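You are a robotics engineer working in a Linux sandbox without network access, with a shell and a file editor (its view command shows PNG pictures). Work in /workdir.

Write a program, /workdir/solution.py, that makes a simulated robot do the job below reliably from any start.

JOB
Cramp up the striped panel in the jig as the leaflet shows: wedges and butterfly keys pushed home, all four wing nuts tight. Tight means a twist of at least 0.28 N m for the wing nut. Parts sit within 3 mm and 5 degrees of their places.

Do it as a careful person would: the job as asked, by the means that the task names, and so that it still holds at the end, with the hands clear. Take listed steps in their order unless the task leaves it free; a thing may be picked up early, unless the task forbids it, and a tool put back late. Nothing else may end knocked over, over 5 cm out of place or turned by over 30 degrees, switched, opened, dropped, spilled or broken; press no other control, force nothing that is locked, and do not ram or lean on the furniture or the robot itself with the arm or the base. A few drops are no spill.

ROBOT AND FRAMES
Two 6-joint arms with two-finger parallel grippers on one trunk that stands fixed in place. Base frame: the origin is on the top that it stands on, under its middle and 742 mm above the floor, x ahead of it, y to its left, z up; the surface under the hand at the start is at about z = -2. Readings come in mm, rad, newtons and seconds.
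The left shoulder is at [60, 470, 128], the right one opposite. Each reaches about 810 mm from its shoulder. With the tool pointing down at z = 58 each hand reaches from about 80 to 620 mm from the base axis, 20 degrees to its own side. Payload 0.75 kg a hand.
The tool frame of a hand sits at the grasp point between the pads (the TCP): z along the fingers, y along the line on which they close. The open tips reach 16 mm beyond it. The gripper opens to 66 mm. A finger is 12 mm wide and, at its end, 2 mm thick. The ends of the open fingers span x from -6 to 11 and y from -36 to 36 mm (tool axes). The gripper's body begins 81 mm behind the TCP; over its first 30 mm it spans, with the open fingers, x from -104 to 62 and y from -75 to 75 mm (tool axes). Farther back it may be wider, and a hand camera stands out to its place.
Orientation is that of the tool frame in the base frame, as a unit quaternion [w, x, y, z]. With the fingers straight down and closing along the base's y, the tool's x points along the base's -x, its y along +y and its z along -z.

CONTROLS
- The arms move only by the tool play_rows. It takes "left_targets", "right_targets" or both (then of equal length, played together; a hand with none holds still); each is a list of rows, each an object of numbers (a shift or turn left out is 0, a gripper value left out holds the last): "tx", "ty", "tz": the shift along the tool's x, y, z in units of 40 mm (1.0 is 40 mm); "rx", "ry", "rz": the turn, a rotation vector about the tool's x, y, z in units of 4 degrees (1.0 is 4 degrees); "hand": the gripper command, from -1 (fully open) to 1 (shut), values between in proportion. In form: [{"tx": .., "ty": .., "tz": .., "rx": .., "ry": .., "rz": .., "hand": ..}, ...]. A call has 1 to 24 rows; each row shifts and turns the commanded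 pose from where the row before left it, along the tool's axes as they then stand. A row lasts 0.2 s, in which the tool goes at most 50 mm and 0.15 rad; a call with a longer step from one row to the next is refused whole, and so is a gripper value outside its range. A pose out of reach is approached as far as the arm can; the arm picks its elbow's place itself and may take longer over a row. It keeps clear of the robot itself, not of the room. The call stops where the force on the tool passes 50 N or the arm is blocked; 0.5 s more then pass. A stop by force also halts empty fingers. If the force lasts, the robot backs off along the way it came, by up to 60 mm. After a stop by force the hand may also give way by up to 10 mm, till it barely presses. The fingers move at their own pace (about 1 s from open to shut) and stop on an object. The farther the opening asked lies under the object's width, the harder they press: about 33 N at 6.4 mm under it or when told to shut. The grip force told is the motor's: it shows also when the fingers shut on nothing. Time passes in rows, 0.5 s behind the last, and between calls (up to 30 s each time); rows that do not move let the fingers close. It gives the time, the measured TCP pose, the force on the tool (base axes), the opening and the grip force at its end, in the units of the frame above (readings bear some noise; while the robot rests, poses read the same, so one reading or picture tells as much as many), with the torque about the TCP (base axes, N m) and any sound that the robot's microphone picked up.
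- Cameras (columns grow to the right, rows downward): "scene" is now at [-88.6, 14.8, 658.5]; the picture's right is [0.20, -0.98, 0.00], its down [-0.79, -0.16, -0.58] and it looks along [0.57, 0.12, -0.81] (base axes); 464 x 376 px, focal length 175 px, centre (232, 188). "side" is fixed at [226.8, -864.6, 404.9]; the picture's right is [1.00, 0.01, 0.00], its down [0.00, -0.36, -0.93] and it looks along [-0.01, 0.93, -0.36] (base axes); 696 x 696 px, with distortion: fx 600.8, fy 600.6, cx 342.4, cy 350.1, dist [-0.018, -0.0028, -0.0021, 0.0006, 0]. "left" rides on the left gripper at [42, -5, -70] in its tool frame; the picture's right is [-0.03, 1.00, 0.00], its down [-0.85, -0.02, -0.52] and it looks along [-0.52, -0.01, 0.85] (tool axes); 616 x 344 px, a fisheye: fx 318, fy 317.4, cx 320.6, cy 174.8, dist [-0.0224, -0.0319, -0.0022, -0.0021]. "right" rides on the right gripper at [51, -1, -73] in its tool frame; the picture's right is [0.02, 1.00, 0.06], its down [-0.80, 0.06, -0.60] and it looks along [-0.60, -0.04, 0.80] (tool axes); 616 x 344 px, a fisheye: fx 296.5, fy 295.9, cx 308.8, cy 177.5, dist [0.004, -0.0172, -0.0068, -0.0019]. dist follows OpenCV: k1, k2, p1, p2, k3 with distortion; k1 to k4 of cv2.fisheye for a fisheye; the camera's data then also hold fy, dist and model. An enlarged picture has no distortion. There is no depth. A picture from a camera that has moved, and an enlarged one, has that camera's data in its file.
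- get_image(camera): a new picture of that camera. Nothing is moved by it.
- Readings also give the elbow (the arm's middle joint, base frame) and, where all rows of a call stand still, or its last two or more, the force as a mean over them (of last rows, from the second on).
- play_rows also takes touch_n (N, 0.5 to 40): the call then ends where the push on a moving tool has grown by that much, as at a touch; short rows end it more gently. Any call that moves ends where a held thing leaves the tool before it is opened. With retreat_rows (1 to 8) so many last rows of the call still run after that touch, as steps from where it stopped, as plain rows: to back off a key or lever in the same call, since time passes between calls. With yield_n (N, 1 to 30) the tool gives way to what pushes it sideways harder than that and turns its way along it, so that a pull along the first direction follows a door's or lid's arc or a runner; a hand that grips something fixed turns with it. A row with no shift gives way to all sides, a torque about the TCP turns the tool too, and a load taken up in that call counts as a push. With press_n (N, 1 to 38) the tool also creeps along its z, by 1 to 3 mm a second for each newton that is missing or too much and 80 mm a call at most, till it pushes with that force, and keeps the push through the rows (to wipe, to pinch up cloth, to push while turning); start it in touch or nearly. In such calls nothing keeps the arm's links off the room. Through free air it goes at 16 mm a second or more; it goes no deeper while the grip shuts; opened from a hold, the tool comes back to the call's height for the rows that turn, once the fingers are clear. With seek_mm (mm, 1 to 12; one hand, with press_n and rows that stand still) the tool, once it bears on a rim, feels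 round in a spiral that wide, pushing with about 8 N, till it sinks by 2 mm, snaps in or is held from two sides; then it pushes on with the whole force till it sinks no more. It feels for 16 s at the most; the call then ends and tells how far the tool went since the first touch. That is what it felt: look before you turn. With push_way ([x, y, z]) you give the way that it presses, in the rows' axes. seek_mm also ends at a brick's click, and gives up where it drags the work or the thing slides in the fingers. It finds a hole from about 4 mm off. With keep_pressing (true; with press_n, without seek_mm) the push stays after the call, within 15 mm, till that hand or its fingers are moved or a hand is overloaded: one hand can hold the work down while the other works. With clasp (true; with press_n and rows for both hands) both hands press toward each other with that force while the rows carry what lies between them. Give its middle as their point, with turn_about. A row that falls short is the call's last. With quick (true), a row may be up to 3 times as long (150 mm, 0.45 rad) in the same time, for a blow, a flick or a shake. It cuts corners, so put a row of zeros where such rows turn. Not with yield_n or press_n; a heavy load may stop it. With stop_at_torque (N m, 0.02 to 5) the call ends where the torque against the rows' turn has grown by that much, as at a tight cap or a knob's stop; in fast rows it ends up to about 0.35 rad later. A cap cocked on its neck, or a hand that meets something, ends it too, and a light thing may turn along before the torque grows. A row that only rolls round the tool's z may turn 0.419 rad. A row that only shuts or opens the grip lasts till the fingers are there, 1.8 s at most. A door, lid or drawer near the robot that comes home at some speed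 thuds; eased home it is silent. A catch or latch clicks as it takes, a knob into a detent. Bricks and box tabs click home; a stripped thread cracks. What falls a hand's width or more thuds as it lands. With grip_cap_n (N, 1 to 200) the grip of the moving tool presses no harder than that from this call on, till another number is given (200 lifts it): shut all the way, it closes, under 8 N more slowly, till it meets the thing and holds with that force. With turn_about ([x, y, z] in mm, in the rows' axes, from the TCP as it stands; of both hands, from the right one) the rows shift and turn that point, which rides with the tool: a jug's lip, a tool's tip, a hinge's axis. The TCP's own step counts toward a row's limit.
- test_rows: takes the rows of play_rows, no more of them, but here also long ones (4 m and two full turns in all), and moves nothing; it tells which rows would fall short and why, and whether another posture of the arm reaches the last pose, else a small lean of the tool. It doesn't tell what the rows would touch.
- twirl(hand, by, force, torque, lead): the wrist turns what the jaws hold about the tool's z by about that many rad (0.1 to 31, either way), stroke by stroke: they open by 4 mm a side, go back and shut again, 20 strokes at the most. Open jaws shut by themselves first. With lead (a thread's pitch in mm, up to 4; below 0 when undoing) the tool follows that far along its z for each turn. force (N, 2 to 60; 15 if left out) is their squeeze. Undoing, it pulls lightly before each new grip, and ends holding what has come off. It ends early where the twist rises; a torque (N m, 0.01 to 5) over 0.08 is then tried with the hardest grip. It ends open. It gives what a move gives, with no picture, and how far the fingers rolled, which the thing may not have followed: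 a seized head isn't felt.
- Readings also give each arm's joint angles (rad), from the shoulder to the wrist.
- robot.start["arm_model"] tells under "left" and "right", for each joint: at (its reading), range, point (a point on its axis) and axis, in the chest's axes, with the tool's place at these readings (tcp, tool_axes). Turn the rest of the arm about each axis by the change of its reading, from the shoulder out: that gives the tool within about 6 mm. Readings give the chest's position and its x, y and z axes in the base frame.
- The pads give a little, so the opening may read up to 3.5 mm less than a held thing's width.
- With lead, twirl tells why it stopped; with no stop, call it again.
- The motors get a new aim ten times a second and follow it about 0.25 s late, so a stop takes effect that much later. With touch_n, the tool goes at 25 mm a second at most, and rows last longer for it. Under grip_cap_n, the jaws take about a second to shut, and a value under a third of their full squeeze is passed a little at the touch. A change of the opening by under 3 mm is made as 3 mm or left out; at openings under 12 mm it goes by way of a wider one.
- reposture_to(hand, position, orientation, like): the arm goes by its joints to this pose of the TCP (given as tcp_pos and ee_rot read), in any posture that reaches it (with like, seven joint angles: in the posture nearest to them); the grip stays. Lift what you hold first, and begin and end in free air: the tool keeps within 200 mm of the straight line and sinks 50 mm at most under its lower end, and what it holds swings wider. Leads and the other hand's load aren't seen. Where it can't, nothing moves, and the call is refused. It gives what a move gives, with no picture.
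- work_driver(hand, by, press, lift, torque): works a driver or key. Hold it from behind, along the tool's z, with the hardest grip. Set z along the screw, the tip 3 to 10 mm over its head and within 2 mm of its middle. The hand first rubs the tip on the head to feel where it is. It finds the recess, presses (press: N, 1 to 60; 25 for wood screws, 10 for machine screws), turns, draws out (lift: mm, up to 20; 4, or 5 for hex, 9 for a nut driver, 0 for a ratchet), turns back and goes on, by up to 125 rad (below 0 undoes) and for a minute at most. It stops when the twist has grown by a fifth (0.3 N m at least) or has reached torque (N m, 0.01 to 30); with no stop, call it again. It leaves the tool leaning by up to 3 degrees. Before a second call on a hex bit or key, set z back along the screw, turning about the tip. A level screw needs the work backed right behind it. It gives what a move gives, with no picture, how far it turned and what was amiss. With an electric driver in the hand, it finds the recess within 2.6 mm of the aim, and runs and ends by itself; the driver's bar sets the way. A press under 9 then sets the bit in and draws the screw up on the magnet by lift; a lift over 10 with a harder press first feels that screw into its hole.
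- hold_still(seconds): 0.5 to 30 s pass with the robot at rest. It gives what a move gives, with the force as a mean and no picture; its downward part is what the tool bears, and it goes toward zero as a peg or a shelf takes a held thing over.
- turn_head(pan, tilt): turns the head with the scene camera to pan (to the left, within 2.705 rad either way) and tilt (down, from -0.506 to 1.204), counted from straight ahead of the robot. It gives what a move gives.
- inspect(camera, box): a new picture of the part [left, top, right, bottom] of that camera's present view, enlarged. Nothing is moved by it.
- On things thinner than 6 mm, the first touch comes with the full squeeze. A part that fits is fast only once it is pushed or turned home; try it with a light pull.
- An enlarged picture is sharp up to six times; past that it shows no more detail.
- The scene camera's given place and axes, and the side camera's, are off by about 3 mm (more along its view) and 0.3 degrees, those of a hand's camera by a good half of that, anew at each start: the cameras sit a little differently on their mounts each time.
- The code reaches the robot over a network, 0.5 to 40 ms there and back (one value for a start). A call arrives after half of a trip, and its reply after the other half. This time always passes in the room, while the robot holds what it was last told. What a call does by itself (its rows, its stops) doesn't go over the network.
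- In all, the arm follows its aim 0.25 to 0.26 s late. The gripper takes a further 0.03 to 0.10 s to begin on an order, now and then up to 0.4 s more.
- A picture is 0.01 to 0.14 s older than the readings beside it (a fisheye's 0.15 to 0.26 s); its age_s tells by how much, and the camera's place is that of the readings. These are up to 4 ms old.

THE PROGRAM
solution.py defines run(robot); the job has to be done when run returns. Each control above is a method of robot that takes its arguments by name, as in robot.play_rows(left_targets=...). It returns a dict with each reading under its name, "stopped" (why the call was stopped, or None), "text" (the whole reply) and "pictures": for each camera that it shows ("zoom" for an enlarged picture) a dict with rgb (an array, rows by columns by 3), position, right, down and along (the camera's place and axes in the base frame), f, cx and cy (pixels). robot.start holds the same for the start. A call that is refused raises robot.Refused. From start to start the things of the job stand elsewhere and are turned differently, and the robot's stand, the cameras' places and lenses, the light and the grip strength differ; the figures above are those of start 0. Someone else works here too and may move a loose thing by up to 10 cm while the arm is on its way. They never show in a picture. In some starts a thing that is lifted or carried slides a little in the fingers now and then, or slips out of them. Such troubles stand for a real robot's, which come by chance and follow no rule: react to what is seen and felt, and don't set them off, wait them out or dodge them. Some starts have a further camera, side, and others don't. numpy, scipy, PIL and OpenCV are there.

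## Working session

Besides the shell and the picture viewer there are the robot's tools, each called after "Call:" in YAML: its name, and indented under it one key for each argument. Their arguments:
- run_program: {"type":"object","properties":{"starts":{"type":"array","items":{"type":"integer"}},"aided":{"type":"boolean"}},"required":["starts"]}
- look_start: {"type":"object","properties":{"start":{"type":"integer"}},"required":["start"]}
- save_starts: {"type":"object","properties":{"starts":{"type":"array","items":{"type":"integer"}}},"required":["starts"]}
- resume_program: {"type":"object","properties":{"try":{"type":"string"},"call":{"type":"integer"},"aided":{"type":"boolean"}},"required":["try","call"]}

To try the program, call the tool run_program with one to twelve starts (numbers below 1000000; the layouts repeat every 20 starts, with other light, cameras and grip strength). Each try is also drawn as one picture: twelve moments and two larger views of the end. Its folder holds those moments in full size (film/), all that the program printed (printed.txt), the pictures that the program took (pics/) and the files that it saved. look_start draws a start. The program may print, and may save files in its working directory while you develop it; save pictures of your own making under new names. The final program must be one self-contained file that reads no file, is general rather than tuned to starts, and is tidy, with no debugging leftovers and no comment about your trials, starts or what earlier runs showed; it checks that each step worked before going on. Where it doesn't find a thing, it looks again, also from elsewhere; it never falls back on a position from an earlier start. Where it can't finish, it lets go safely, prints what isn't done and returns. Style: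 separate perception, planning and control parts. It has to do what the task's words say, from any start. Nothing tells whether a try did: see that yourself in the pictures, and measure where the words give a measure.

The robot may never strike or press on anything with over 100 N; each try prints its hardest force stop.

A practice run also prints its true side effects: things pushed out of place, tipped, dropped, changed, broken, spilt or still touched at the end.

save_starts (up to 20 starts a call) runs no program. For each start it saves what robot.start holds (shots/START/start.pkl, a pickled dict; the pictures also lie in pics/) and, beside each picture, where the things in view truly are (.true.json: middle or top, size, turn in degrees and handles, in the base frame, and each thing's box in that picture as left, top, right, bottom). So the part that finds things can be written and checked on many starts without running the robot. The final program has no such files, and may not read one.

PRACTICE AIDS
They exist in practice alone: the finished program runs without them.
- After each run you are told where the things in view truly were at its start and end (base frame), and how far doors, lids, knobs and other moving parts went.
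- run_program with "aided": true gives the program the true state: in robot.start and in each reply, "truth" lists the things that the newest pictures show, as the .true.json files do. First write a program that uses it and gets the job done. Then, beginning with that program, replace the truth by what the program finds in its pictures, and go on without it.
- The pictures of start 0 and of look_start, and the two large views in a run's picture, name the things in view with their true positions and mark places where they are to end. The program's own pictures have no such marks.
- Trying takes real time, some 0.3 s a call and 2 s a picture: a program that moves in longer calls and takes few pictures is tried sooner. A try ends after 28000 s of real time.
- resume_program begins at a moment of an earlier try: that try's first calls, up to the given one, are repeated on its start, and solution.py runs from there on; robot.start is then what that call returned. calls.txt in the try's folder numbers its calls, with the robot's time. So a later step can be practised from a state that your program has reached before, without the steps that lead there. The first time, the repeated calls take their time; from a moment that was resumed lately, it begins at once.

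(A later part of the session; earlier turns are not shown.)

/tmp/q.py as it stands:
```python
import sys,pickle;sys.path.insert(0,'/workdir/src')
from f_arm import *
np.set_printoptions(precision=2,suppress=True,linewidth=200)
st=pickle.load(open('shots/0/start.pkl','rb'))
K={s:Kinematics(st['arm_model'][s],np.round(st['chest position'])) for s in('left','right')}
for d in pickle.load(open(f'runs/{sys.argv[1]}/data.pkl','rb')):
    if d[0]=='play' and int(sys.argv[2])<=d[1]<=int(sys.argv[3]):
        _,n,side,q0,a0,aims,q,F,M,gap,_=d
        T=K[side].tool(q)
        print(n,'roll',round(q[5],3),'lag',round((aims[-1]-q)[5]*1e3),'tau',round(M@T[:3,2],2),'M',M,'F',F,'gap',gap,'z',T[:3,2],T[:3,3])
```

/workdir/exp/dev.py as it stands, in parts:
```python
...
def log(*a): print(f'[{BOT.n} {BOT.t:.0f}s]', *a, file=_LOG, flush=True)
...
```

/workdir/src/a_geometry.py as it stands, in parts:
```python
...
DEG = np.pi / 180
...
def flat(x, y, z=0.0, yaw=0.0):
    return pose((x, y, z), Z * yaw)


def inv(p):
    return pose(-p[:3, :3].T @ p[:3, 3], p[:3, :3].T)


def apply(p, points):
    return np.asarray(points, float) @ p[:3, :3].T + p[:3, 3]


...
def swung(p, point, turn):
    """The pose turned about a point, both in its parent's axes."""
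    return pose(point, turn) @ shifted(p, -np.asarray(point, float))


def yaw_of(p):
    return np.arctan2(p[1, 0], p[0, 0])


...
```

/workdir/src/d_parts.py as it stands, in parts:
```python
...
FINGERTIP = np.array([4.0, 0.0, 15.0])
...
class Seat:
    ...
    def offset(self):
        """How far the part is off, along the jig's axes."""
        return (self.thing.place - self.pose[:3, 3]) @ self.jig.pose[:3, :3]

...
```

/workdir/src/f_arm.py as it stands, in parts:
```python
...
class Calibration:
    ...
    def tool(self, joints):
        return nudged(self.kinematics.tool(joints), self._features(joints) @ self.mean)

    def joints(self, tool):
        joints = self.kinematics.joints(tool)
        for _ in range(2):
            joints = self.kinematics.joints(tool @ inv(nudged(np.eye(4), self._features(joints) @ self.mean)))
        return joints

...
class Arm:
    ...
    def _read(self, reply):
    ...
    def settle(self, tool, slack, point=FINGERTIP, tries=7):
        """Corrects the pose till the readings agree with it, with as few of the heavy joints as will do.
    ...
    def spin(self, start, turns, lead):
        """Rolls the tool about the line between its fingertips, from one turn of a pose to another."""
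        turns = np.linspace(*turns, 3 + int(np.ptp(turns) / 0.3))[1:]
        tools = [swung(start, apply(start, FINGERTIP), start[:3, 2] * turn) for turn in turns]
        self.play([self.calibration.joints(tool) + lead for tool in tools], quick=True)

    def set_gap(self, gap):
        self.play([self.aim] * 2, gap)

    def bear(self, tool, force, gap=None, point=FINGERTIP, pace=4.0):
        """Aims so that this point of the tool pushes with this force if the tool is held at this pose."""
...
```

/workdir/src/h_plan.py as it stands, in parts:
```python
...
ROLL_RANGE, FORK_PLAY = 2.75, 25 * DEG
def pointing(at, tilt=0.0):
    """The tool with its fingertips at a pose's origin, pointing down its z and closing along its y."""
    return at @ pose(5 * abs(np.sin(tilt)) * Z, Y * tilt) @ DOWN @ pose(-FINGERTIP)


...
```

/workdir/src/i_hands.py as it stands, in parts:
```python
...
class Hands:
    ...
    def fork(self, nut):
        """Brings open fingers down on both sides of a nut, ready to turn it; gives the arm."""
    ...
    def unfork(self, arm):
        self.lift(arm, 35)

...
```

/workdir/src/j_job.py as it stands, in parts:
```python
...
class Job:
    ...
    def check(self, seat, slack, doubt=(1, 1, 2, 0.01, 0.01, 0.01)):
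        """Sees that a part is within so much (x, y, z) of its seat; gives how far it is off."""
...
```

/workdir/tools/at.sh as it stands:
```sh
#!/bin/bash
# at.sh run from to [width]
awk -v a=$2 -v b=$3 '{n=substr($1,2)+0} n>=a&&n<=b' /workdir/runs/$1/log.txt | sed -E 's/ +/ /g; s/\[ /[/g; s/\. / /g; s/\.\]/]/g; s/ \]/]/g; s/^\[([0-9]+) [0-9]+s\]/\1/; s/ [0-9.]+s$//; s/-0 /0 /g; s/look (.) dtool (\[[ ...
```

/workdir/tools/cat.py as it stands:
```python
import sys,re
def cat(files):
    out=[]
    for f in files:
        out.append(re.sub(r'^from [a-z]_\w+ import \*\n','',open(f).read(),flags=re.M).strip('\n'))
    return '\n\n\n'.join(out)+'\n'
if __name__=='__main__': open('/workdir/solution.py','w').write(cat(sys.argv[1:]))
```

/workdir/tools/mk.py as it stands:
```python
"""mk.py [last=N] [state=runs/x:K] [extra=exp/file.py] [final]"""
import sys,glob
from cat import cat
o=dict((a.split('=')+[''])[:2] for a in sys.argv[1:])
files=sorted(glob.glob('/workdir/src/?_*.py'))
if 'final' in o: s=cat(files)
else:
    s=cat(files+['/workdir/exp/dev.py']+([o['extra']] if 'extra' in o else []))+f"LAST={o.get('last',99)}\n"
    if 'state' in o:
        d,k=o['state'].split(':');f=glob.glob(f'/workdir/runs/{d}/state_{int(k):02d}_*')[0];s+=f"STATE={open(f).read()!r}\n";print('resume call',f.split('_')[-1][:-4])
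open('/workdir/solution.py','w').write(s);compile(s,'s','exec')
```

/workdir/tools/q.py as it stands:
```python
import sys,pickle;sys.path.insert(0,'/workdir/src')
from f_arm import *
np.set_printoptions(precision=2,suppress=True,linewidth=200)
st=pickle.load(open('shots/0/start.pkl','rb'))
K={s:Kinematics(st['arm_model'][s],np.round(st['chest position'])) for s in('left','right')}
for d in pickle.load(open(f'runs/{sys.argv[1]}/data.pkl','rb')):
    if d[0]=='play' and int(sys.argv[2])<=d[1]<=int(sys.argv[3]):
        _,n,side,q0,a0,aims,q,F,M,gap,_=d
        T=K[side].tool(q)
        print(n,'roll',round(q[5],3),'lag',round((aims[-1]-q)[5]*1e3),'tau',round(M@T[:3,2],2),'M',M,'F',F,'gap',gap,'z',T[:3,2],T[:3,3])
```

```bash
cd /workdir && tools/at.sh 024_start15 718 828 150 | grep -E "injig \[-?10[56]|bear \[0 0 4|STEP" | sed -E 's/^([0-9]+) r .*(held|nut) .*injig/\1 \2/' | cut -c1-70; grep -B1 CHECK runs/026_start15/log.txt | grep -o "injig.*"; python - <<'EOF'
import re,numpy as np,collections
R=collections.defaultdict(list)
for r in('025','026'):
  for l in open(f'/workdir/runs/{r}_start15/log.txt'):
    m=re.search(r' nut [0-9.]+/\d+ \[[^\]]*\] injig \[([^\]]*)\]',l)
    if m: d=np.array(m[1].split(),float);R[round(d[0]/106),round(d[1]/112)].append((d[2],d[5]))
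for k,v in R.items(): print(k,' '.join(f'{z}/{y:.0f}' for z,y in v))
EOF
```

```text
724 bear [0 0 4] off [1.3 1.5 9.7] [0.7 0.6 0.3] F [5.9 8.2 -1] gap 38
725 held [106.9 113.9 103.8 3.8 1.7 94.2]
733 held [106 111.8 94.4 0.6 0.7 134.8]
736 bear [0 0 4] off [2.3 1.2 8.7] [0.8 0.9 0] F [-1.9 -2 -5.7] gap 38
751 bear [0 0 4] off [-0.1 -0.1 -3] [-0.1 -0.3 -0.1] F [0 -2.8 -15.2] 
755 nut [105.8 111.9 90.4 0 0 94.7]
755 STEP 23 start_nut [('nut', array([-106., 112]))] real 923
772 held [-105.4 112.1 94 -0.3 -0.1 44.9]
779 bear [0 0 4] off [0.1 0 -3.1] [0 -0.2 -0] F [-5.4 -16.6 -20.5] gap
783 nut [-105.9 111.9 90.4 -0.1 -0.1 4.9]
783 STEP 24 start_nut [('nut', array([106., -112]))] real 963
797 held [105.2 -112.9 115 -0.1 -0.2 74.7]
801 held [105.9 -112.6 94 -0.2 0.5 75.2]
805 bear [0 0 4] off [0 0 -2.8] [0 0 0.2] F [-3.8 -2.8 -14.2] gap 38.2
809 nut [105.9 -111.9 90.3 0.1 0 35.2]
809 STEP 25 start_nut [('nut', array([-106., -112]))] real 1000
819 held [-105.5 -113.3 113.8 -0.1 0.2 164.9]
821 held [-105.9 -112 94.9 -0.5 -0.1 165]
824 bear [0 0 4] off [0.2 -0.1 -3] [0.1 0 0.1] F [-2.8 -5.1 -19.7] gap
828 nut [-105.9 -112 90.2 0.1 0 125.7]
828 STEP 26 run_down [('nut', array([106., 112]))] real 1029
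injig [ 106.  -111.8   82.2    0.2    0.4  -83.2] 0.4s
injig [-106.  -111.8   81.8    0.3   -0.1  -51.5] 0.5s
injig [106.  111.9  81.9  -0.1  -0.1  92.5] 0.4s
(1, 1) 90.2/95 89.6/-49 89.0/125 88.3/-52 87.7/111 87.1/-52 86.5/132 85.8/-54 85.3/127 84.5/-62 83.9/124 83.3/-55 83.1/-141 83.1/-141 82.8/103 82.7/103 82.7/103 81.9/92
(-1, 1) 90.3/5 89.6/171 89.0/2 88.4/-178 87.7/2 87.1/179 86.5/3 85.8/-180 85.2/-5 84.6/177 84.0/-3 83.3/174 82.8/86 82.8/86 82.1/-175 81.8/178 82.2/178 81.8/172
(1, -1) 90.4/36 89.5/111 88.8/-70 88.0/107 87.5/-77 86.7/109 86.1/-74 85.4/111 85.0/-74 84.3/110 83.7/-69 82.9/107 82.9/107 82.5/-69 82.3/-83 82.4/-83 82.1/-83 82.3/-83 82.2/-83
(-1, -1) 90.0/126 89.6/-42 88.9/134 88.3/-44 87.6/140 86.9/-43 86.3/136 85.7/-45 85.0/133 84.4/-48 83.8/131 83.2/-48 83.1/-117 83.1/-117 82.0/-40 81.8/-58 82.0/-58 81.9/-62 82.1/-62 81.8/-52
```

```bash
cd /workdir && grep -h TEXT runs/0*/log.txt | sed -E 's/^\[[^]]*\] //' | cut -c1-90 | sed -E 's/[0-9]+/N/g' | sort | uniq -c | sort -rn | head; sed -n '1306,1312p' runs/025_start15/calls.txt | cut -c1-200; python tools/q.py 025_start15 1307 1311; python tools/q.py 025_start15 1389 1393
cat > exp/ramp.py <<'EOF'
def EXTRA():
    H = JOB.hands
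    for seat in (JOB.seats[5][3], JOB.seats[5][2]):
        nut = seat.thing
        for _ in range(3):
            arm = H.fork(nut); log('YAW', yaw_of(inv(JOB.scene.jig.pose) @ nut.pose) / DEG)
            start = arm.tool.pose; arm.set_gap(16 * nut.scale + 4.5); done = 0
            def go(step, n, limit):
                nonlocal done
                out = []
                for _ in range(n):
                    if abs(arm.joints[5] + step) > 2.8: break
                    arm.spin(start, (done, done + step), 0); done += step
                    out.append(f'{arm.joints[5]:.2f}:{arm.twist:.2f}')
                    if abs(arm.twist) > limit: break
                log('RAMP', step, ' '.join(out[-28:])); return abs(arm.twist) > limit
            tight = go(0.05, 120, 0.9)
            if tight:
                go(-0.3, 4, 5); go(-0.015, 36, 5); go(0.3, 4, 1); go(0.015, 60, 1.2); log('FULL', repr(BOT.last['text'][-150:]), list(BOT.last))
                if seat is JOB.seats[5][2]: go(0.03, 12, 9); go(-0.3, 8, 5); go(0.3, 5, 1); go(0.05, 24, 1.5)
            arm.spin(start, (done, done - .25), 0); arm.set_gap(52)
            nut.pose = nut.pose @ flat(0, 0, 0, FORK_PLAY - done)
            if tight: break
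        H.unfork(arm)
EOF
python tools/mk.py state=025_start15:30 last=30 extra=exp/ramp.py
```

```text
     61 TEXT ['stops so far: N, the hardest at N N'] None
     16 TEXT ['stopped in row N (right hand): the held thing left the tool; the commanded pose is 
      3 TEXT ['stops so far: N, the hardest at N N', 'stopped in row N (right hand): the force on
      3 TEXT ['stopped in row N (left hand): the held thing left the tool; the commanded pose is n
      1 TEXT ['the left upper arm leant on something, up to N N', 'hardest press of base, trunk o
      1 TEXT ['stops so far: N, the hardest at N N', 'stopped in row N (left hand): the force on 
      1 TEXT ['stopped in row N (right hand): the torque grew by the amount asked; the commanded p
      1 TEXT ['stopped in row N (right hand): the force on the tool passed its limit at N N (the 
      1 TEXT ['stopped in row N (left hand): the arm was blocked; the commanded pose is now the me
      1 TEXT ["stopped in row N (left hand): the arm was blocked (arm near the robot's body); the
1306 1994.8 s play_rows
1307 1995.7 s play_rows
1308 1996.6 s play_rows
1309 1997.5 s play_rows
1310 1998.5 s play_rows
1311 1999.4 s play_rows
1312 2000.3 s play_rows
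1307 roll 1.811 lag 20 tau -0.18 M [ 0.01 -0.1   0.19] F [3.8 6.5 1.3] gap 20.9 z [ 0.1  -0.04 -0.99] [ 212.77 -208.52  104.27]
1308 roll 2.113 lag 19 tau -0.22 M [ 0.08 -0.14  0.23] F [2.  3.8 0. ] gap 21.2 z [ 0.1  -0.03 -0.99] [ 212.12 -208.67  104.14]
1309 roll 2.41 lag 23 tau -0.22 M [-0.16  0.1   0.2 ] F [5.6 9.6 1. ] gap 21.2 z [ 0.1  -0.03 -0.99] [ 211.6  -208.53  103.93]
1310 roll 2.714 lag 22 tau -0.35 M [-0.11  0.34  0.33] F [ 4.6  6.7 -0.9] gap 21.2 z [ 0.1  -0.03 -0.99] [ 211.19 -208.11  103.95]
1311 roll 2.728 lag 21 tau -0.28 M [ 0.13 -0.06  0.3 ] F [ 4.3  6.7 -0.7] gap 21.2 z [ 0.1  -0.03 -0.99] [ 211.23 -207.99  104.06]
1389 roll 1.297 lag 11 tau -0.14 M [-0.04 -0.07  0.14] F [ 2.2 -8.1  2.3] gap 20.9 z [ 0.01  0.02 -1.  ] [230.34  19.02 109.2 ]
1390 roll 1.598 lag 10 tau -0.15 M [-0.18  0.02  0.15] F [ 2.9 -5.7 -0.7] gap 20.9 z [ 0.01  0.01 -1.  ] [229.56  19.92 109.17]
1391 roll 1.897 lag 12 tau -0.18 M [-0.19  0.03  0.18] F [ 2.3 -6.6  0. ] gap 20.9 z [ 0.01  0.01 -1.  ] [229.44  20.45 109.08]
1392 roll 2.199 lag 12 tau -0.19 M [-0.18  0.1   0.19] F [ 3.  -6.5 -0.2] gap 20.9 z [ 0.01  0.01 -1.  ] [229.34  21.26 108.79]
1393 roll 2.501 lag 12 tau -0.32 M [-0.08 -0.23  0.32] F [ 0.1  0.4 -3.7] gap 20.9 z [ 0.01  0.01 -1.  ] [229.76  21.9  108.78]
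resume call 1286
```

Call:
resume_program:
  try: "025_start15"
  call: 1286

```text
start 15: the program ran to its end; ended at 2385 s after 424 calls; force stops 0; side effects: press nut is still touched; picture: runs/027_start15/film.png
truly, at the start (base frame, mm): dark stave middle [169.0, 216.0, 10.0], turned -58.0 degrees; light stave middle [335.0, 251.0, 10.0], turned -86.0 degrees; dark stave middle [451.0, 234.0, 10.0], turned -104.0 degrees; butterfly key middle [503.0, 25.0, 12.0], turned -89.0 degrees; butterfly key middle [505.0, 138.0, 12.0], turned -149.0 degrees; butterfly key middle [608.0, 205.0, 12.0], turned -81.0 degrees; butterfly key middle [578.0, 321.0, 12.0], turned -91.0 degrees; clamping bar middle [369.0, -310.0, 12.0], turned -1.0 degrees; clamping bar middle [386.0, -405.0, 12.0], turned -9.0 degrees; red wedge middle [477.0, -507.0, 48.0], turned 84.0 degrees; red wedge middle [470.0, -576.0, 48.0], turned 84.0 degrees; thick washer middle [358.0, -495.0, 21.0], turned -87.0 degrees; thick washer middle [350.0, -564.0, 21.0], turned -102.0 degrees; thick washer middle [418.0, -500.0, 21.0], turned 65.0 degrees; thick washer middle [410.0, -569.0, 21.0], turned 76.0 degrees; wing nut middle [252.0, -484.0, 21.0], turned -6.0 degrees
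truly, at the end (base frame, mm): dark stave middle [379.0, -113.0, 44.0], turned 84.0 degrees; light stave middle [326.0, -108.0, 44.0], turned -96.0 degrees; dark stave middle [273.0, -103.0, 44.0], turned -96.0 degrees; butterfly key middle [306.0, -39.0, 58.0], turned -96.0 degrees; butterfly key middle [346.0, -177.0, 57.0], turned -95.0 degrees; butterfly key middle [297.0, -128.0, 57.0], turned -96.0 degrees; butterfly key middle [354.0, -88.0, 57.0], turned -96.0 degrees; clamping bar middle [314.0, -224.0, 67.0], turned -6.0 degrees; clamping bar middle [338.0, 6.0, 67.0], turned -6.0 degrees; red wedge middle [235.0, -150.0, 57.0], turned 84.0 degrees; red wedge middle [245.0, -51.0, 57.0], turned 84.0 degrees; thick washer middle [422.0, -234.0, 82.0], turned 95.0 degrees; thick washer middle [206.0, -213.0, 81.0], turned 45.0 degrees; thick washer middle [445.0, -5.0, 82.0], turned 124.0 degrees; thick washer middle [228.0, 17.0, 82.0], turned -72.0 degrees; wing nut middle [445.0, -5.0, 96.0], turned -147.0 degrees
FAIL 1710 Trouble('the right arm was stopped: stopped in row 2 (right hand): the arm was blocked; the commanded pose is now the measured one')
```

```bash
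cd /workdir && grep -E "RAMP|CHECK|TEXT|YAW|FULL" runs/027_start15/log.txt | sed -E 's/^\[([0-9]+) [0-9]+s\]/\1/; s/; the commanded.*//' | cut -c1-520
```

```text
1291 YAW -116.69024473395642
1402 RAMP 0.05 1.44:0.21 1.49:0.21 1.54:0.23 1.60:0.14 1.64:0.14 1.69:0.15 1.74:0.17 1.79:0.18 1.84:0.15 1.89:0.20 1.94:0.25 1.99:0.24 2.04:0.17 2.09:0.19 2.14:0.17 2.19:0.19 2.24:0.28 2.29:0.19 2.34:0.25 2.39:0.26 2.44:0.29 2.49:0.29 2.54:0.32 2.60:0.30 2.64:0.40 2.69:0.36 2.74:0.41 2.79:0.42
1407 YAW -43.646516060859376
1425 RAMP 0.05 -0.73:0.10 -0.67:0.10 -0.64:0.12 -0.58:0.08 -0.53:0.09 -0.48:0.07 -0.44:0.15 -0.39:0.14 -0.35:0.38 -0.30:0.50 -0.25:0.54 -0.21:0.58 -0.16:0.66 -0.11:0.69 -0.06:0.75 -0.02:0.86 0.03:0.98
1429 RAMP -0.3 -0.22:-0.09 -0.52:-0.09 -0.82:-0.09 -1.12:-0.06
1465 RAMP -0.015 -1.26:-0.06 -1.27:-0.06 -1.28:-0.10 -1.30:-0.08 -1.32:-0.12 -1.33:-0.09 -1.35:-0.11 -1.36:-0.08 -1.38:-0.12 -1.40:-0.09 -1.40:-0.09 -1.42:-0.10 -1.43:-0.16 -1.44:-0.10 -1.46:-0.05 -1.48:-0.09 -1.48:-0.18 -1.51:-0.20 -1.52:-0.09 -1.53:-0.14 -1.55:-0.07 -1.57:-0.09 -1.58:-0.21 -1.59:-0.41 -1.59:-0.51 -1.61:-0.70 -1.62:-0.62 -1.63:-0.67
1466 TEXT ['stopped in row 3 (right hand): the held thing left the tool
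1469 RAMP 0.3 -1.38:-0.10 -1.08:0.12 -0.78:0.09 -0.48:0.13
1522 RAMP 0.015 -0.09:0.13 -0.07:0.09 -0.06:0.12 -0.06:0.22 -0.03:0.11 -0.02:0.22 -0.01:0.44 -0.00:0.60 0.01:0.70 0.02:0.79 0.03:0.84 0.05:0.85 0.06:0.91 0.08:0.95 0.09:0.91 0.10:1.00 0.12:0.97 0.13:0.97 0.15:0.99 0.17:1.02 0.18:1.10 0.20:1.12 0.21:1.13 0.23:1.13 0.24:1.07 0.26:1.14 0.27:1.11 0.28:1.21
1522 FULL "l's z of: [2.618, -3.316]\nchest position: [0.0, 0.0, 128.0]\nchest axes: [[1.0, 0.0, 0.0], [0.0, 1.0, 0.0], [0.0, 0.0, 1.0]]\nhead pan, tilt: [0.0, 1.0]" ['stopped', 'text', 'time_s', 'left_tcp_pos', 'left_ee_rot', 'left_ft_force', 'left_moment', 'left_finger_gap', 'left_grasp_force', 'left_joint angles', 'left_elbow', 'right_tcp_pos', 'right_ee_rot', 'right_ft_force', 'right_moment', 'right_finger_gap', 'right_grasp_force', 'right_joint angles', 'right_elbow', "right joints allow a turn about the tool'
1523 TEXT ['stopped in row 2 (right hand): the held thing left the tool
1530 YAW 107.42334137556932
1603 RAMP 0.05 1.44:0.33 1.48:0.37 1.53:0.39 1.58:0.34 1.63:0.34 1.68:0.34 1.73:0.38 1.78:0.37 1.83:0.39 1.88:0.36 1.93:0.38 1.98:0.41 2.03:0.44 2.09:0.39 2.14:0.32 2.19:0.37 2.23:0.46 2.29:0.46 2.34:0.44 2.39:0.41 2.44:0.42 2.49:0.38 2.54:0.39 2.59:0.43 2.64:0.41 2.69:0.39 2.74:0.45 2.79:0.49
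1604 TEXT ['stopped in row 2 (right hand): the held thing left the tool
1609 YAW -70.69671714997351
1624 RAMP 0.05 -0.73:0.16 -0.68:0.08 -0.63:0.13 -0.58:0.13 -0.53:0.14 -0.48:0.12 -0.43:0.08 -0.38:0.14 -0.34:0.45 -0.29:0.40 -0.24:0.47 -0.20:0.51 -0.15:0.54 -0.14:1.82
1628 RAMP -0.3 -0.37:-0.14 -0.66:-0.10 -0.96:-0.11 -1.26:-0.11
1664 RAMP -0.015 -1.40:-0.13 -1.41:-0.13 -1.44:-0.07 -1.45:-0.14 -1.46:-0.11 -1.48:-0.12 -1.48:-0.12 -1.51:-0.07 -1.52:-0.04 -1.53:-0.14 -1.55:-0.12 -1.57:-0.15 -1.58:-0.12 -1.60:-0.07 -1.61:-0.05 -1.63:-0.07 -1.64:-0.11 -1.65:-0.13 -1.66:-0.16 -1.69:-0.15 -1.70:-0.16 -1.71:-0.15 -1.73:-0.17 -1.75:-0.16 -1.75:-0.33 -1.77:-0.43 -1.78:-0.38 -1.80:-0.42
1665 TEXT ['stopped in row 3 (right hand): the held thing left the tool
1668 RAMP 0.3 -1.60:-0.01 -1.22:0.10 -0.93:0.17 -0.63:0.14
1704 RAMP 0.015 -0.49:0.15 -0.48:0.15 -0.46:0.16 -0.44:0.10 -0.43:0.04 -0.42:0.11 -0.40:0.13 -0.39:0.11 -0.37:0.13 -0.36:0.14 -0.34:0.19 -0.33:0.15 -0.31:0.16 -0.30:0.16 -0.28:0.15 -0.27:0.11 -0.24:0.13 -0.23:0.15 -0.22:0.14 -0.20:0.14 -0.19:0.23 -0.18:0.32 -0.17:0.48 -0.15:0.53 -0.15:0.51 -0.14:0.69 -0.13:1.08 -0.12:1.34
1704 FULL 'f: [3.142, -2.967]\nchest position: [0.0, 0.0, 128.0]\nchest axes: [[1.0, 0.0, -0.0001], [0.0, 1.0, 0.0], [0.0001, 0.0, 1.0]]\nhead pan, tilt: [0.0, 1.0]' ['stopped', 'text', 'time_s', 'left_tcp_pos', 'left_ee_rot', 'left_ft_force', 'left_moment', 'left_finger_gap', 'left_grasp_force', 'left_joint angles', 'left_elbow', 'right_tcp_pos', 'right_ee_rot', 'right_ft_force', 'right_moment', 'right_finger_gap', 'right_grasp_force', 'right_joint angles', 'right_elbow', "right joints allow a turn about the tool'
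1710 TEXT ['stopped in row 2 (right hand): the arm was blocked
```

```bash
cd /workdir && grep -h "^\[.*scale" runs/0{11,19,23}_start*/log.txt | cut -c1-60; for r in 015 016 017 018; do grep -E " (held|nut) " runs/${r}_start2/log.txt | grep -oE "injig \[ *-?10[567][^]]*\]" | head -12 | sed -E 's/ +/ /g; s/injig//' | tr '\n' ' '; echo; done
cat > exp/ramp.py <<'EOF'
def EXTRA():
    H = JOB.hands
    for seat, limit in ((JOB.seats[5][2], 0.9), (JOB.seats[5][3], 3.2)):
        nut = seat.thing
        for _ in range(4):
            arm = H.fork(nut); log('YAW', yaw_of(inv(JOB.scene.jig.pose) @ nut.pose) / DEG, arm.joints[5])
            start = arm.tool.pose; arm.set_gap(16 * nut.scale + 4.5); done = 0
            def go(step, n, limit):
                nonlocal done
                out = []
                for _ in range(n):
                    if abs(arm.joints[5] + step) > 2.8: break
                    arm.spin(start, (done, done + step), 0); done += step
                    out.append(f'{arm.joints[5]:.2f}:{arm.twist:.2f}')
                    if abs(arm.twist) > limit: break
                log('RAMP', step, ' '.join(out[-30:])); return abs(arm.twist) > limit
            tight = go(0.08, 120, limit)
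            arm.spin(start, (done, done - .25), 0); arm.set_gap(52)
            nut.pose = nut.pose @ flat(0, 0, 0, FORK_PLAY - done)
            if tight: break
        H.unfork(arm)
EOF
python tools/mk.py state=025_start15:30 last=30 extra=exp/ramp.py
```

```text
[24 12s] scale 1.026861153383048 jig [320.84 -83.39  -3.  ] 
[24 14s] scale 1.0637958116081736 jig [307.78  79.49  -3.  ]
[24 12s] scale 1.013693977255886 jig [296.09 -58.09  -3.  ] 
[24 11s] scale 1.0328908139184414 jig [ 329.75 -109.52   -2.
[24 11s] scale 1.02544368956299 jig [320.3  -83.26  -2.  ] 6
[24 12s] scale 0.9949397264124048 jig [320.48 -87.57  -2.  ]
[24 12s] scale 1.0121494333068122 jig [295.33 -57.98  -2.  ]
[24 14s] scale 0.9895622530490471 jig [341.55  88.63  -2.  ]
[24 11s] scale 1.032949358251599 jig [ 329.77 -109.55   -2. 
[24 12s] scale 0.994925575099134 jig [320.53 -87.58  -2.  ] 
[24 11s] scale 1.0121044111655888 jig [295.33 -58.03  -2.  ]
 [ 107.3 -110.4 116.5 0.4 -0. -120.2]  [ 105.9 -111.7 93.8 0.4 0. -119.8]  [ 105.8 -112.1 88.4 0. 0.7 -119.9]  [ 105.8 -111.9 88.2 -0.3 0.7 -145.1]  [ 105.9 -112.2 88.4 -0.2 -0.2 137.3]  [ 106. -112.1 87.9 -0.2 -0.1 60.3]  [ 105.6 -112.4 86.7 -0.1 -0.1 -16.8]  [ 105.7 -112.4 86.7 -0.1 0.1 -16.8] 
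 [ 107.5 -112.3 115.9 0.5 0.2 -120.1]  [ 107.8 -111.1 94.2 0.2 -0.2 -119.7]  [ 106.3 -112.1 93.3 -0.2 -0.2 -120.6]  [ 105.9 -112. 88.5 0.2 0.6 -119.7]  [ 105.9 -111.9 88.3 0.1 0.6 -119.7]  [ 106.1 -112. 88.1 0.4 0.5 -119.4] 
 [ 107.4 -110.2 114.1 0.7 0.1 -90.1]  [ 105.8 -112.5 92.8 -0.4 -0.2 -90.2]  [ 106.1 -111.7 89.5 2.4 -2.1 -90. ]  [ 105.7 -112.3 87.4 -0.2 -0. -27.7]  [ 105.5 -112.3 86.8 -0.2 0.2 -27.5]  [ 105.7 -112.1 87.2 0.3 0.1 -27.7]  [ 105.8 -112. 87.3 -0. 0.4 -156.2]  [ 105.8 -111.9 86.7 0.3 0.1 14.4]  [ 105.9 -111.9 86.2 -0.1 0.4 -156.6]  [ 105.9 -111.9 85.6 0.2 0.1 23.6]  [ 105.9 -111.9 84.8 0.1 0.4 -169.8]  [ 106. -111.9 84.3 0.2 -0. 23.4] 
 [ 105.7 -112.2 92.7 -0.4 -0.3 -149.7]  [ 105.9 -112. 88.2 0.1 0.7 -150.1]  [ 105.9 -112.1 88.2 -0. 0.6 -150.2]  [ 106. -112.6 93.2 -0.6 -0.1 -150.4]  [ 105.9 -112. 88.3 0.3 0.6 -150.2]  [ 105.9 -112.1 88.1 0.3 0.7 -164.8]  [ 105.9 -112.2 88.2 0.2 0.6 -165.1]  [ 105.9 -112.2 88.2 0.4 0.8 -165.3]  [ 105.9 -112.2 87.8 0.3 0.7 -165.3]  [ 105.8 -112.1 87.8 -0.1 0.8 -164.9] 
resume call 1286
```

Call:
resume_program:
  try: "025_start15"
  call: 1286
  aided: true

```text
start 15: the program ran to its end; ended at 2146 s after 159 calls; force stops 0; side effects: none; picture: runs/028_start15/film.png
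truly, at the start (base frame, mm): dark stave middle [169.0, 216.0, 10.0], turned -58.0 degrees; light stave middle [335.0, 251.0, 10.0], turned -86.0 degrees; dark stave middle [451.0, 234.0, 10.0], turned -104.0 degrees; butterfly key middle [503.0, 25.0, 12.0], turned -89.0 degrees; butterfly key middle [505.0, 138.0, 12.0], turned -149.0 degrees; butterfly key middle [608.0, 205.0, 12.0], turned -81.0 degrees; butterfly key middle [578.0, 321.0, 12.0], turned -91.0 degrees; clamping bar middle [369.0, -310.0, 12.0], turned -1.0 degrees; clamping bar middle [386.0, -405.0, 12.0], turned -9.0 degrees; red wedge middle [477.0, -507.0, 48.0], turned 84.0 degrees; red wedge middle [470.0, -576.0, 48.0], turned 84.0 degrees; thick washer middle [358.0, -495.0, 21.0], turned -87.0 degrees; thick washer middle [350.0, -564.0, 21.0], turned -102.0 degrees; thick washer middle [418.0, -500.0, 21.0], turned 65.0 degrees; thick washer middle [410.0, -569.0, 21.0], turned 76.0 degrees; wing nut middle [252.0, -484.0, 21.0], turned -6.0 degrees
truly, at the end (base frame, mm): dark stave middle [379.0, -113.0, 44.0], turned 84.0 degrees; light stave middle [326.0, -108.0, 44.0], turned -96.0 degrees; dark stave middle [273.0, -103.0, 44.0], turned -96.0 degrees; butterfly key middle [306.0, -39.0, 58.0], turned -96.0 degrees; butterfly key middle [346.0, -177.0, 57.0], turned -96.0 degrees; butterfly key middle [297.0, -128.0, 57.0], turned -96.0 degrees; butterfly key middle [354.0, -88.0, 57.0], turned -96.0 degrees; clamping bar middle [315.0, -223.0, 67.0], turned -6.0 degrees; clamping bar middle [338.0, 6.0, 67.0], turned -6.0 degrees; red wedge middle [235.0, -150.0, 57.0], turned 84.0 degrees; red wedge middle [245.0, -51.0, 57.0], turned 84.0 degrees; thick washer middle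 [422.0, -233.0, 81.0], turned 95.0 degrees; thick washer middle [206.0, -211.0, 82.0], turned 46.0 degrees; thick washer middle [445.0, -5.0, 82.0], turned 124.0 degrees; thick washer middle [228.0, 17.0, 82.0], turned -72.0 degrees; wing nut middle [445.0, -5.0, 96.0], turned -147.0 degrees
DONE 1445 342
```

```bash
cd /workdir && grep -E "RAMP|CHECK|YAW|FULL" runs/028_start15/log.txt | sed -E 's/^\[([0-9]+) [0-9]+s\]/\1/; s/; the commanded.*//' | cut -c1-520
```

```text
1291 YAW 107.41553479936115 -0.7802919290287577
1336 RAMP 0.08 0.40:0.12 0.48:0.21 0.56:0.18 0.65:0.18 0.72:0.16 0.80:0.17 0.88:0.15 0.96:0.17 1.04:0.19 1.12:0.13 1.20:0.21 1.27:0.17 1.36:0.17 1.44:0.19 1.52:0.20 1.60:0.21 1.68:0.18 1.76:0.20 1.84:0.18 1.92:0.18 2.00:0.21 2.08:0.20 2.16:0.17 2.24:0.12 2.32:0.18 2.40:0.15 2.48:0.18 2.56:0.14 2.64:0.16 2.72:0.11
1341 YAW -68.66372728467674 -0.8341641789381209
1369 RAMP 0.08 -0.76:0.07 -0.69:0.10 -0.60:0.05 -0.52:0.05 -0.44:0.12 -0.37:0.21 -0.29:0.21 -0.21:0.19 -0.13:0.21 -0.05:0.20 0.04:0.18 0.11:0.20 0.19:0.18 0.27:0.22 0.35:0.25 0.42:0.23 0.51:0.26 0.58:0.29 0.66:0.37 0.74:0.39 0.82:0.44 0.90:0.55 0.97:0.63 1.05:0.77 1.12:0.80 1.20:0.87 1.27:0.96
1379 YAW -116.71488466472556 -2.681215812632358
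1440 RAMP 0.08 -0.22:0.30 -0.14:0.34 -0.06:0.38 0.02:0.39 0.10:0.26 0.18:0.36 0.25:0.37 0.34:0.45 0.41:0.37 0.49:0.39 0.59:0.32 0.65:0.40 0.73:0.35 0.81:0.38 0.89:0.42 0.97:0.45 1.05:0.40 1.13:0.36 1.22:0.38 1.30:0.38 1.37:0.41 1.46:0.38 1.53:0.40 1.61:0.43 1.69:0.38 1.78:0.45 1.85:0.50 1.93:0.63 1.96:2.14 1.99:3.52
```

```bash
cd /workdir && cat > exp/ramp.py <<'EOF'
def _grip(H, nut):
    arm = H.fork(nut); wings = apply(nut.pose, 5 * Z)
    tool = min((pointing(flat(*wings, yaw_of(nut.pose) + s * np.pi / 2)) for s in (1, -1)), key=lambda t: (arm.calibration.joints(t)[5] + 2.75) % (2 * np.pi))
    arm.spin(tool, (arm.joints[5] - arm.calibration.joints(tool)[5], 0), 0); arm.settle(tool, (.7, 1, .02, .02)); arm.set_gap(0)
    log('YAW', yaw_of(inv(JOB.scene.jig.pose) @ nut.pose) / DEG, arm.joints[5]); return arm
def EXTRA():
    H = JOB.hands
    seat = JOB.seats[5][3]; nut = seat.thing
    for _ in range(3):
        arm = _grip(H, nut); start = arm.tool.pose; out = []; done = 0
        while arm.joints[5] < 2.7 and arm.twist < 0.9:
            done += 0.08; arm.bear(swung(start, apply(start, FINGERTIP), start[:3, 2] * done), -20 * Z, pace=10); out.append(f'{arm.joints[5]:.2f}:{arm.twist:.2f}')
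        log('RAMP', ' '.join(out[-30:]), arm.force); tight = arm.twist > 0.9
        nut.pose = nut.pose @ flat(0, 0, 0, -done); arm.bear(arm.tool.pose, 0 * Z); arm.set_gap(52)
        if tight: break
    H.unfork(arm); JOB.check(seat, (2, 2, 5), (0.5, 0.5, 2, 0.01, 0.01, 0.5)); log('YAW', yaw_of(inv(JOB.scene.jig.pose) @ nut.pose) / DEG)
    seat = JOB.seats[5][1]; nut = seat.thing
    arm = _grip(H, nut)
    for _ in range(2):
        r = BOT.twirl(hand=arm.side, by=9, force=15, torque=0.4, lead=1.25); log('RAMP', [l for l in r['text'].split('\n') if ':' not in l[:22]])
    arm._read(r); arm.aim = arm.joints.copy(); arm.set_gap(52); H.unfork(arm)
    JOB.check(seat, (2, 2, 5), (0.5, 0.5, 2, 0.01, 0.01, 1.5)); log('YAW', yaw_of(inv(JOB.scene.jig.pose) @ nut.pose) / DEG)
    log('FULL', [t for t in BOT.get_image(camera='scene')['truth'] if 'nut' in str(t)])
EOF
python tools/mk.py state=025_start15:30 last=30 extra=exp/ramp.py
```

```text
resume call 1286
```

Call:
resume_program:
  try: "025_start15"
  call: 1286
  aided: true

```text
start 15: the program ran to its end; ended at 2199 s after 118 calls; force stops 0; side effects: none; picture: runs/029_start15/film.png
truly, at the start (base frame, mm): dark stave middle [169.0, 216.0, 10.0], turned -58.0 degrees; light stave middle [335.0, 251.0, 10.0], turned -86.0 degrees; dark stave middle [451.0, 234.0, 10.0], turned -104.0 degrees; butterfly key middle [503.0, 25.0, 12.0], turned -89.0 degrees; butterfly key middle [505.0, 138.0, 12.0], turned -149.0 degrees; butterfly key middle [608.0, 205.0, 12.0], turned -81.0 degrees; butterfly key middle [578.0, 321.0, 12.0], turned -91.0 degrees; clamping bar middle [369.0, -310.0, 12.0], turned -1.0 degrees; clamping bar middle [386.0, -405.0, 12.0], turned -9.0 degrees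; red wedge middle [477.0, -507.0, 48.0], turned 84.0 degrees; red wedge middle [470.0, -576.0, 48.0], turned 84.0 degrees; thick washer middle [358.0, -495.0, 21.0], turned -87.0 degrees; thick washer middle [350.0, -564.0, 21.0], turned -102.0 degrees; thick washer middle [418.0, -500.0, 21.0], turned 65.0 degrees; thick washer middle [410.0, -569.0, 21.0], turned 76.0 degrees; wing nut middle [252.0, -484.0, 21.0], turned -6.0 degrees
truly, at the end (base frame, mm): dark stave middle [379.0, -113.0, 44.0], turned 84.0 degrees; light stave middle [326.0, -108.0, 44.0], turned -96.0 degrees; dark stave middle [272.0, -103.0, 44.0], turned -96.0 degrees; butterfly key middle [306.0, -39.0, 58.0], turned -96.0 degrees; butterfly key middle [346.0, -177.0, 57.0], turned -96.0 degrees; butterfly key middle [297.0, -128.0, 57.0], turned -96.0 degrees; butterfly key middle [354.0, -88.0, 57.0], turned -96.0 degrees; clamping bar middle [314.0, -224.0, 67.0], turned -6.0 degrees; clamping bar middle [338.0, 6.0, 67.0], turned -6.0 degrees; red wedge middle [235.0, -149.0, 57.0], turned 84.0 degrees; red wedge middle [245.0, -51.0, 57.0], turned 84.0 degrees; thick washer middle [422.0, -234.0, 82.0], turned 95.0 degrees; thick washer middle [206.0, -213.0, 81.0], turned 45.0 degrees; thick washer middle [445.0, -5.0, 82.0], turned 124.0 degrees; thick washer middle [228.0, 16.0, 81.0], turned -72.0 degrees; wing nut middle [445.0, -5.0, 96.0], turned -147.0 degrees
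FAIL 1404 Trouble('the nut is not in its place')
```

```bash
cd /workdir && grep -E "RAMP|CHECK|YAW|FULL" runs/029_start15/log.txt | sed -E 's/^\[([0-9]+) [0-9]+s\]/\1/; s/; the commanded.*//' | cut -c1-920
```

```text
1296 YAW -116.75246939375715 -1.4484233592902973
1349 RAMP 0.45:0.07 0.53:0.08 0.61:0.03 0.68:0.07 0.76:0.04 0.86:0.02 0.93:-0.01 1.01:0.02 1.09:0.04 1.17:-0.01 1.25:-0.02 1.33:0.04 1.41:0.03 1.49:0.05 1.57:0.07 1.65:0.06 1.72:0.03 1.81:0.05 1.88:0.05 1.96:0.07 2.05:0.06 2.13:0.04 2.21:0.04 2.29:0.06 2.37:-0.01 2.46:-0.04 2.53:0.01 2.61:0.10 2.68:0.14 2.77:0.06 [ 1.9  3.5 16.3]
1360 YAW 0.08920162451548996 -0.34397394550855126
1376 RAMP -0.26:-0.00 -0.19:0.01 -0.10:-0.01 -0.03:0.08 0.05:0.05 0.13:0.07 0.21:0.18 0.29:0.17 0.36:0.25 0.43:0.37 0.51:0.43 0.59:0.53 0.66:0.74 0.74:0.75 0.82:0.85 0.89:0.97 [ 4.6  5.3 22.3]
1380 CHECK nut [-0.   0.1 -0.4] 0.2
1380 YAW -71.1469914716864
1393 YAW 85.96388380243573 -1.0563306415643334
1394 RAMP []
1395 RAMP []
    JOB.check(seat, (2, 2, 5), (0.5, 0.5, 2, 0.01, 0.01, 1.5)); log('YAW', yaw_of(inv(JOB.scene.jig.pose) @ nut.pose) / DEG)
    out = old(self, seat, *a, **k); log('CHECK', seat.kind, out.round(1), round(seat.lean / DEG, 1)); return out
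```

```bash
cd /workdir && grep -A3 "^\[139[45]" runs/029_start15/log.txt | grep TEXT | cut -c1-400; cat > exp/ramp.py <<'EOF'
def EXTRA():
    H = JOB.hands; S = JOB.seats[5]
    for seat, by, limit, step in ((S[2], 176, .9, .5), (S[3], 222, .9, .5), (S[3], 200, .6, .04), (S[2], 200, .6, .04), (S[3], 200, 1.2, .04), (S[2], 200, 1.2, .04), (S[1], 230, 1, .5), (S[1], 400, 3.8, .08)):
        nut = seat.thing; by *= DEG
        for _ in range(4):
            arm = H.fork(nut); log('YAW', S.index(seat), round(yaw_of(inv(JOB.scene.jig.pose) @ nut.pose) / DEG), round(arm.joints[5], 2))
            start = arm.tool.pose; arm.set_gap(16 * nut.scale + 4.5); done = 0; out = []
            end = min(by + FORK_PLAY, 2.75 - arm.joints[5])
            while done < end - .01 and arm.twist < limit:
                before, done = done, min(end, max(.3, done + step)); arm.spin(start, (before, done), 0); out.append(f'{(done - FORK_PLAY) / DEG:.0f}:{arm.twist:.2f}')
            log('RAMP', ' '.join(out[-30:])); tight = arm.twist > limit
            arm.spin(start, (done, done - .25), 0); arm.set_gap(52)
            nut.pose = nut.pose @ flat(0, 0, 0, FORK_PLAY - done); by -= done - FORK_PLAY
            if tight or by < .02: break
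        H.unfork(arm)
    log('FULL', [t for t in BOT.get_image(camera='scene')['truth'] if 'nut' in str(t)])
EOF
python tools/mk.py state=025_start15:30 last=30 extra=exp/ramp.py
```

```text
[1394 2152s] TEXT ['fingers rolled: 3.927', 'strokes: 5'] None
[1395 2182s] TEXT ['fingers rolled: 0.052', 'strokes: 3', 'stopped: the arm has no room for the strokes'] the arm has no room for the strokes
resume call 1286
```

Call:
resume_program:
  try: "025_start15"
  call: 1286
  aided: true

```text
start 15: the program ran to its end; ended at 2260 s after 238 calls; force stops 0; side effects: none; picture: runs/030_start15/film.png
truly, at the start (base frame, mm): dark stave middle [169.0, 216.0, 10.0], turned -58.0 degrees; light stave middle [335.0, 251.0, 10.0], turned -86.0 degrees; dark stave middle [451.0, 234.0, 10.0], turned -104.0 degrees; butterfly key middle [503.0, 25.0, 12.0], turned -89.0 degrees; butterfly key middle [505.0, 138.0, 12.0], turned -149.0 degrees; butterfly key middle [608.0, 205.0, 12.0], turned -81.0 degrees; butterfly key middle [578.0, 321.0, 12.0], turned -91.0 degrees; clamping bar middle [369.0, -310.0, 12.0], turned -1.0 degrees; clamping bar middle [386.0, -405.0, 12.0], turned -9.0 degrees; red wedge middle [477.0, -507.0, 48.0], turned 84.0 degrees; red wedge middle [470.0, -576.0, 48.0], turned 84.0 degrees; thick washer middle [358.0, -495.0, 21.0], turned -87.0 degrees; thick washer middle [350.0, -564.0, 21.0], turned -102.0 degrees; thick washer middle [418.0, -500.0, 21.0], turned 65.0 degrees; thick washer middle [410.0, -569.0, 21.0], turned 76.0 degrees; wing nut middle [252.0, -484.0, 21.0], turned -6.0 degrees
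truly, at the end (base frame, mm): dark stave middle [379.0, -113.0, 44.0], turned 84.0 degrees; light stave middle [326.0, -108.0, 44.0], turned -96.0 degrees; dark stave middle [273.0, -103.0, 44.0], turned -96.0 degrees; butterfly key middle [306.0, -39.0, 58.0], turned -96.0 degrees; butterfly key middle [346.0, -177.0, 57.0], turned -96.0 degrees; butterfly key middle [297.0, -128.0, 57.0], turned -96.0 degrees; butterfly key middle [354.0, -88.0, 57.0], turned -96.0 degrees; clamping bar middle [315.0, -224.0, 67.0], turned -6.0 degrees; clamping bar middle [338.0, 6.0, 67.0], turned -6.0 degrees; red wedge middle [235.0, -150.0, 57.0], turned 84.0 degrees; red wedge middle [245.0, -51.0, 57.0], turned 84.0 degrees; thick washer middle [422.0, -234.0, 82.0], turned 91.0 degrees; thick washer middle [206.0, -213.0, 81.0], turned 45.0 degrees; thick washer middle [445.0, -5.0, 82.0], turned 124.0 degrees; thick washer middle [228.0, 16.0, 81.0], turned -72.0 degrees; wing nut middle [445.0, -5.0, 96.0], turned -147.0 degrees
DONE 1524 585
```

```bash
cd /workdir && grep -E "^\[.*(RAMP|CHECK|YAW|FULL)" runs/030_start15/log.txt | sed -E 's/^\[([0-9]+) [0-9]+s\]//; s/; the commanded.*//' | cut -c1-620
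```

```text
 YAW 2 107 -0.78
 RAMP 4:0.11 32:0.20 61:0.11 90:0.16 118:0.12 147:0.16 176:0.13
 YAW 3 -117 -2.68
 RAMP 4:0.11 32:0.20 61:0.19 90:0.17 118:0.12 147:0.09 176:0.20 204:0.16 222:0.18
 YAW 3 23 -1.94
 RAMP 33:0.24 36:0.31 38:0.31 40:0.29 43:0.30 45:0.34 47:0.32 49:0.34 52:0.36 54:0.36 56:0.35 59:0.32 61:0.37 63:0.33 66:0.38 68:0.32 70:0.41 72:0.37 75:0.43 77:0.46 79:0.45 82:0.37 84:0.48 86:0.44 88:0.47 91:0.49 93:0.52 95:0.56 98:0.56 100:0.61
 YAW 2 -67 -0.86
 RAMP -8:0.20 -6:0.14 -3:0.10 -1:0.09 1:0.27 4:0.47 6:0.50 8:0.54 11:0.60
 YAW 3 -75 -0.22
 RAMP -8:0.12 -6:0.08 -3:0.19 -1:0.25 1:0.58 4:0.62 6:0.59 8:0.64 11:0.67 13:0.72 15:0.74 17:0.75 20:0.79 22:0.83 24:0.80 27:0.85 29:0.89 31:0.86 33:0.92 36:0.93 38:0.97 40:0.92 43:0.99 45:0.98 47:1.07 49:1.08 52:1.17 54:1.10 56:1.20 59:1.21
 YAW 2 -75 -0.68
 RAMP -8:0.13 -6:0.13 -3:0.09 -1:0.27 1:0.87 4:1.07 6:1.04 8:1.12 11:1.21
 YAW 1 86 -2.28
 RAMP 4:0.14 32:0.16 61:0.15 90:0.16 118:0.13 147:0.15 176:0.17 204:0.15 230:0.19
 YAW 1 -142 -1.41
 RAMP 29:0.50 33:0.52 38:0.58 43:0.67 47:0.84 52:0.93 56:1.05 61:1.18 66:1.29 70:1.33 75:1.52 79:1.54 84:1.68 88:1.85 93:1.99 98:2.06 102:2.14 107:2.32 111:2.45 116:2.21 121:2.66 125:2.69 130:2.94 134:2.95 139:3.12 143:3.23 148:3.49 153:3.51 157:3.60 162:3.84
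 FULL [{'name': 'wing nut', 'centre': [445.0, -5.0, 96.0], 'size': [40.0, 16.0, 23.0], 'yaw': -147.0, 'tilt': 0, 'foot_top_z': [85.0, 107.0]}]
```

```bash
cd /workdir && cat > exp/ramp.py <<'EOF'
def _turn(k, by, limit, step):
    H = JOB.hands; seat = JOB.seats[5][k]; nut = seat.thing; s = np.sign(by); by = abs(by) * DEG
    for _ in range(5):
        arm = H.fork(nut); start = arm.tool.pose; base = 0
        if s < 0:
            base = np.pi * np.floor((2.8 - arm.joints[5] + .7) / np.pi) - .7; arm.spin(start, (0, base), 0)
        arm.set_gap(16 * nut.scale + 4.5); done = 0; out = []
        end = min(by + FORK_PLAY, 2.75 - s * arm.joints[5])
        while done < end - .01 and s * arm.twist < limit:
            before, done = done, min(end, max(.3, done + step)); arm.spin(start, (base + s * before, base + s * done), 0); out.append(f'{s * (done - FORK_PLAY) / DEG:.0f}:{arm.twist:.2f}')
        log('RAMP', k, 'yaw', round(yaw_of(inv(JOB.scene.jig.pose) @ nut.pose) / DEG), 'z', seat.offset[2].round(2), '|', ' '.join(out[-24:])); tight = s * arm.twist > limit
        arm.spin(start, (base + s * done, base + s * (done - .25)), 0); arm.set_gap(52)
        nut.pose = nut.pose @ flat(0, 0, 0, s * (FORK_PLAY - done)); by -= done - FORK_PLAY
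        if tight or by < .02: break
    H.unfork(arm)
def EXTRA():
    for a in PLAN: _turn(*a)
PLAN = [(2, 176, .9, 1), (3, 222, .9, 1), (3, 200, 1.2, .12), (2, 100, 2, .05), (2, -700, 5, 1), (3, -60, 5, .12),
        (1, 230, 1, 1), (1, 100, 1.2, .12), (0, -400, 5, 1), (1, -60, 5, .12), (1, 100, 2, .12)]
EOF
python tools/mk.py state=025_start15:30 last=30 extra=exp/ramp.py
```

```text
resume call 1286
```

Call:
resume_program:
  try: "025_start15"
  call: 1286

```text
start 15: the program ran to its end; ended at 2124 s after 114 calls; force stops 0; side effects: press nut is still touched; picture: runs/031_start15/film.png
truly, at the start (base frame, mm): dark stave middle [169.0, 216.0, 10.0], turned -58.0 degrees; light stave middle [335.0, 251.0, 10.0], turned -86.0 degrees; dark stave middle [451.0, 234.0, 10.0], turned -104.0 degrees; butterfly key middle [503.0, 25.0, 12.0], turned -89.0 degrees; butterfly key middle [505.0, 138.0, 12.0], turned -149.0 degrees; butterfly key middle [608.0, 205.0, 12.0], turned -81.0 degrees; butterfly key middle [578.0, 321.0, 12.0], turned -91.0 degrees; clamping bar middle [369.0, -310.0, 12.0], turned -1.0 degrees; clamping bar middle [386.0, -405.0, 12.0], turned -9.0 degrees; red wedge middle [477.0, -507.0, 48.0], turned 84.0 degrees; red wedge middle [470.0, -576.0, 48.0], turned 84.0 degrees; thick washer middle [358.0, -495.0, 21.0], turned -87.0 degrees; thick washer middle [350.0, -564.0, 21.0], turned -102.0 degrees; thick washer middle [418.0, -500.0, 21.0], turned 65.0 degrees; thick washer middle [410.0, -569.0, 21.0], turned 76.0 degrees; wing nut middle [252.0, -484.0, 21.0], turned -6.0 degrees
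truly, at the end (base frame, mm): dark stave middle [379.0, -113.0, 44.0], turned 84.0 degrees; light stave middle [326.0, -108.0, 44.0], turned -96.0 degrees; dark stave middle [273.0, -103.0, 44.0], turned -96.0 degrees; butterfly key middle [306.0, -39.0, 58.0], turned -96.0 degrees; butterfly key middle [346.0, -177.0, 57.0], turned -96.0 degrees; butterfly key middle [297.0, -128.0, 57.0], turned -96.0 degrees; butterfly key middle [354.0, -88.0, 57.0], turned -96.0 degrees; clamping bar middle [314.0, -223.0, 67.0], turned -5.0 degrees; clamping bar middle [338.0, 6.0, 67.0], turned -6.0 degrees; red wedge middle [235.0, -150.0, 57.0], turned 84.0 degrees; red wedge middle [245.0, -51.0, 57.0], turned 84.0 degrees; thick washer middle [422.0, -233.0, 82.0], turned 96.0 degrees; thick washer middle [206.0, -212.0, 81.0], turned 47.0 degrees; thick washer middle [445.0, -6.0, 82.0], turned 124.0 degrees; thick washer middle [228.0, 17.0, 82.0], turned -72.0 degrees; wing nut middle [445.0, -5.0, 96.0], turned -147.0 degrees
FAIL 1399 Trouble('the right arm was stopped: row 1 steps farther than a row can; nothing moved')
```

```bash
cd /workdir && grep -E "^\[.*(RAMP|CHECK|YAW|FULL)" runs/031_start15/log.txt | sed -E 's/^\[([0-9]+) [0-9]+s\] RAMP//; s/; the commanded.*//' | cut -c1-620
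```

```text
 2 yaw 107 z 0.37 | 32:0.16 90:0.12 147:0.21 176:0.19
 3 yaw -117 z 0.67 | 32:0.10 90:0.16 147:0.13 204:0.24 222:0.22
 3 yaw 23 z -0.01 | 6:0.22 13:0.23 20:0.27 27:0.22 33:0.26 40:0.26 47:0.27 54:0.28 61:0.34 68:0.34 75:0.34 82:0.43 88:0.37 95:0.52 102:0.50 109:0.54 116:0.64 123:0.79 130:0.77 137:0.85 143:0.91 150:1.07 157:1.10 164:1.24
 2 yaw -67 z 0.1 | -5:0.09 -2:0.12 1:0.37 4:0.77 7:0.99 9:1.05 12:1.09 15:1.14 18:1.17 21:1.28 24:1.29 27:1.30 29:1.40 32:1.46 35:1.52 38:1.61 41:1.63 44:1.78 47:1.74 49:1.87 52:1.83 55:1.96 58:1.99 61:2.07
```

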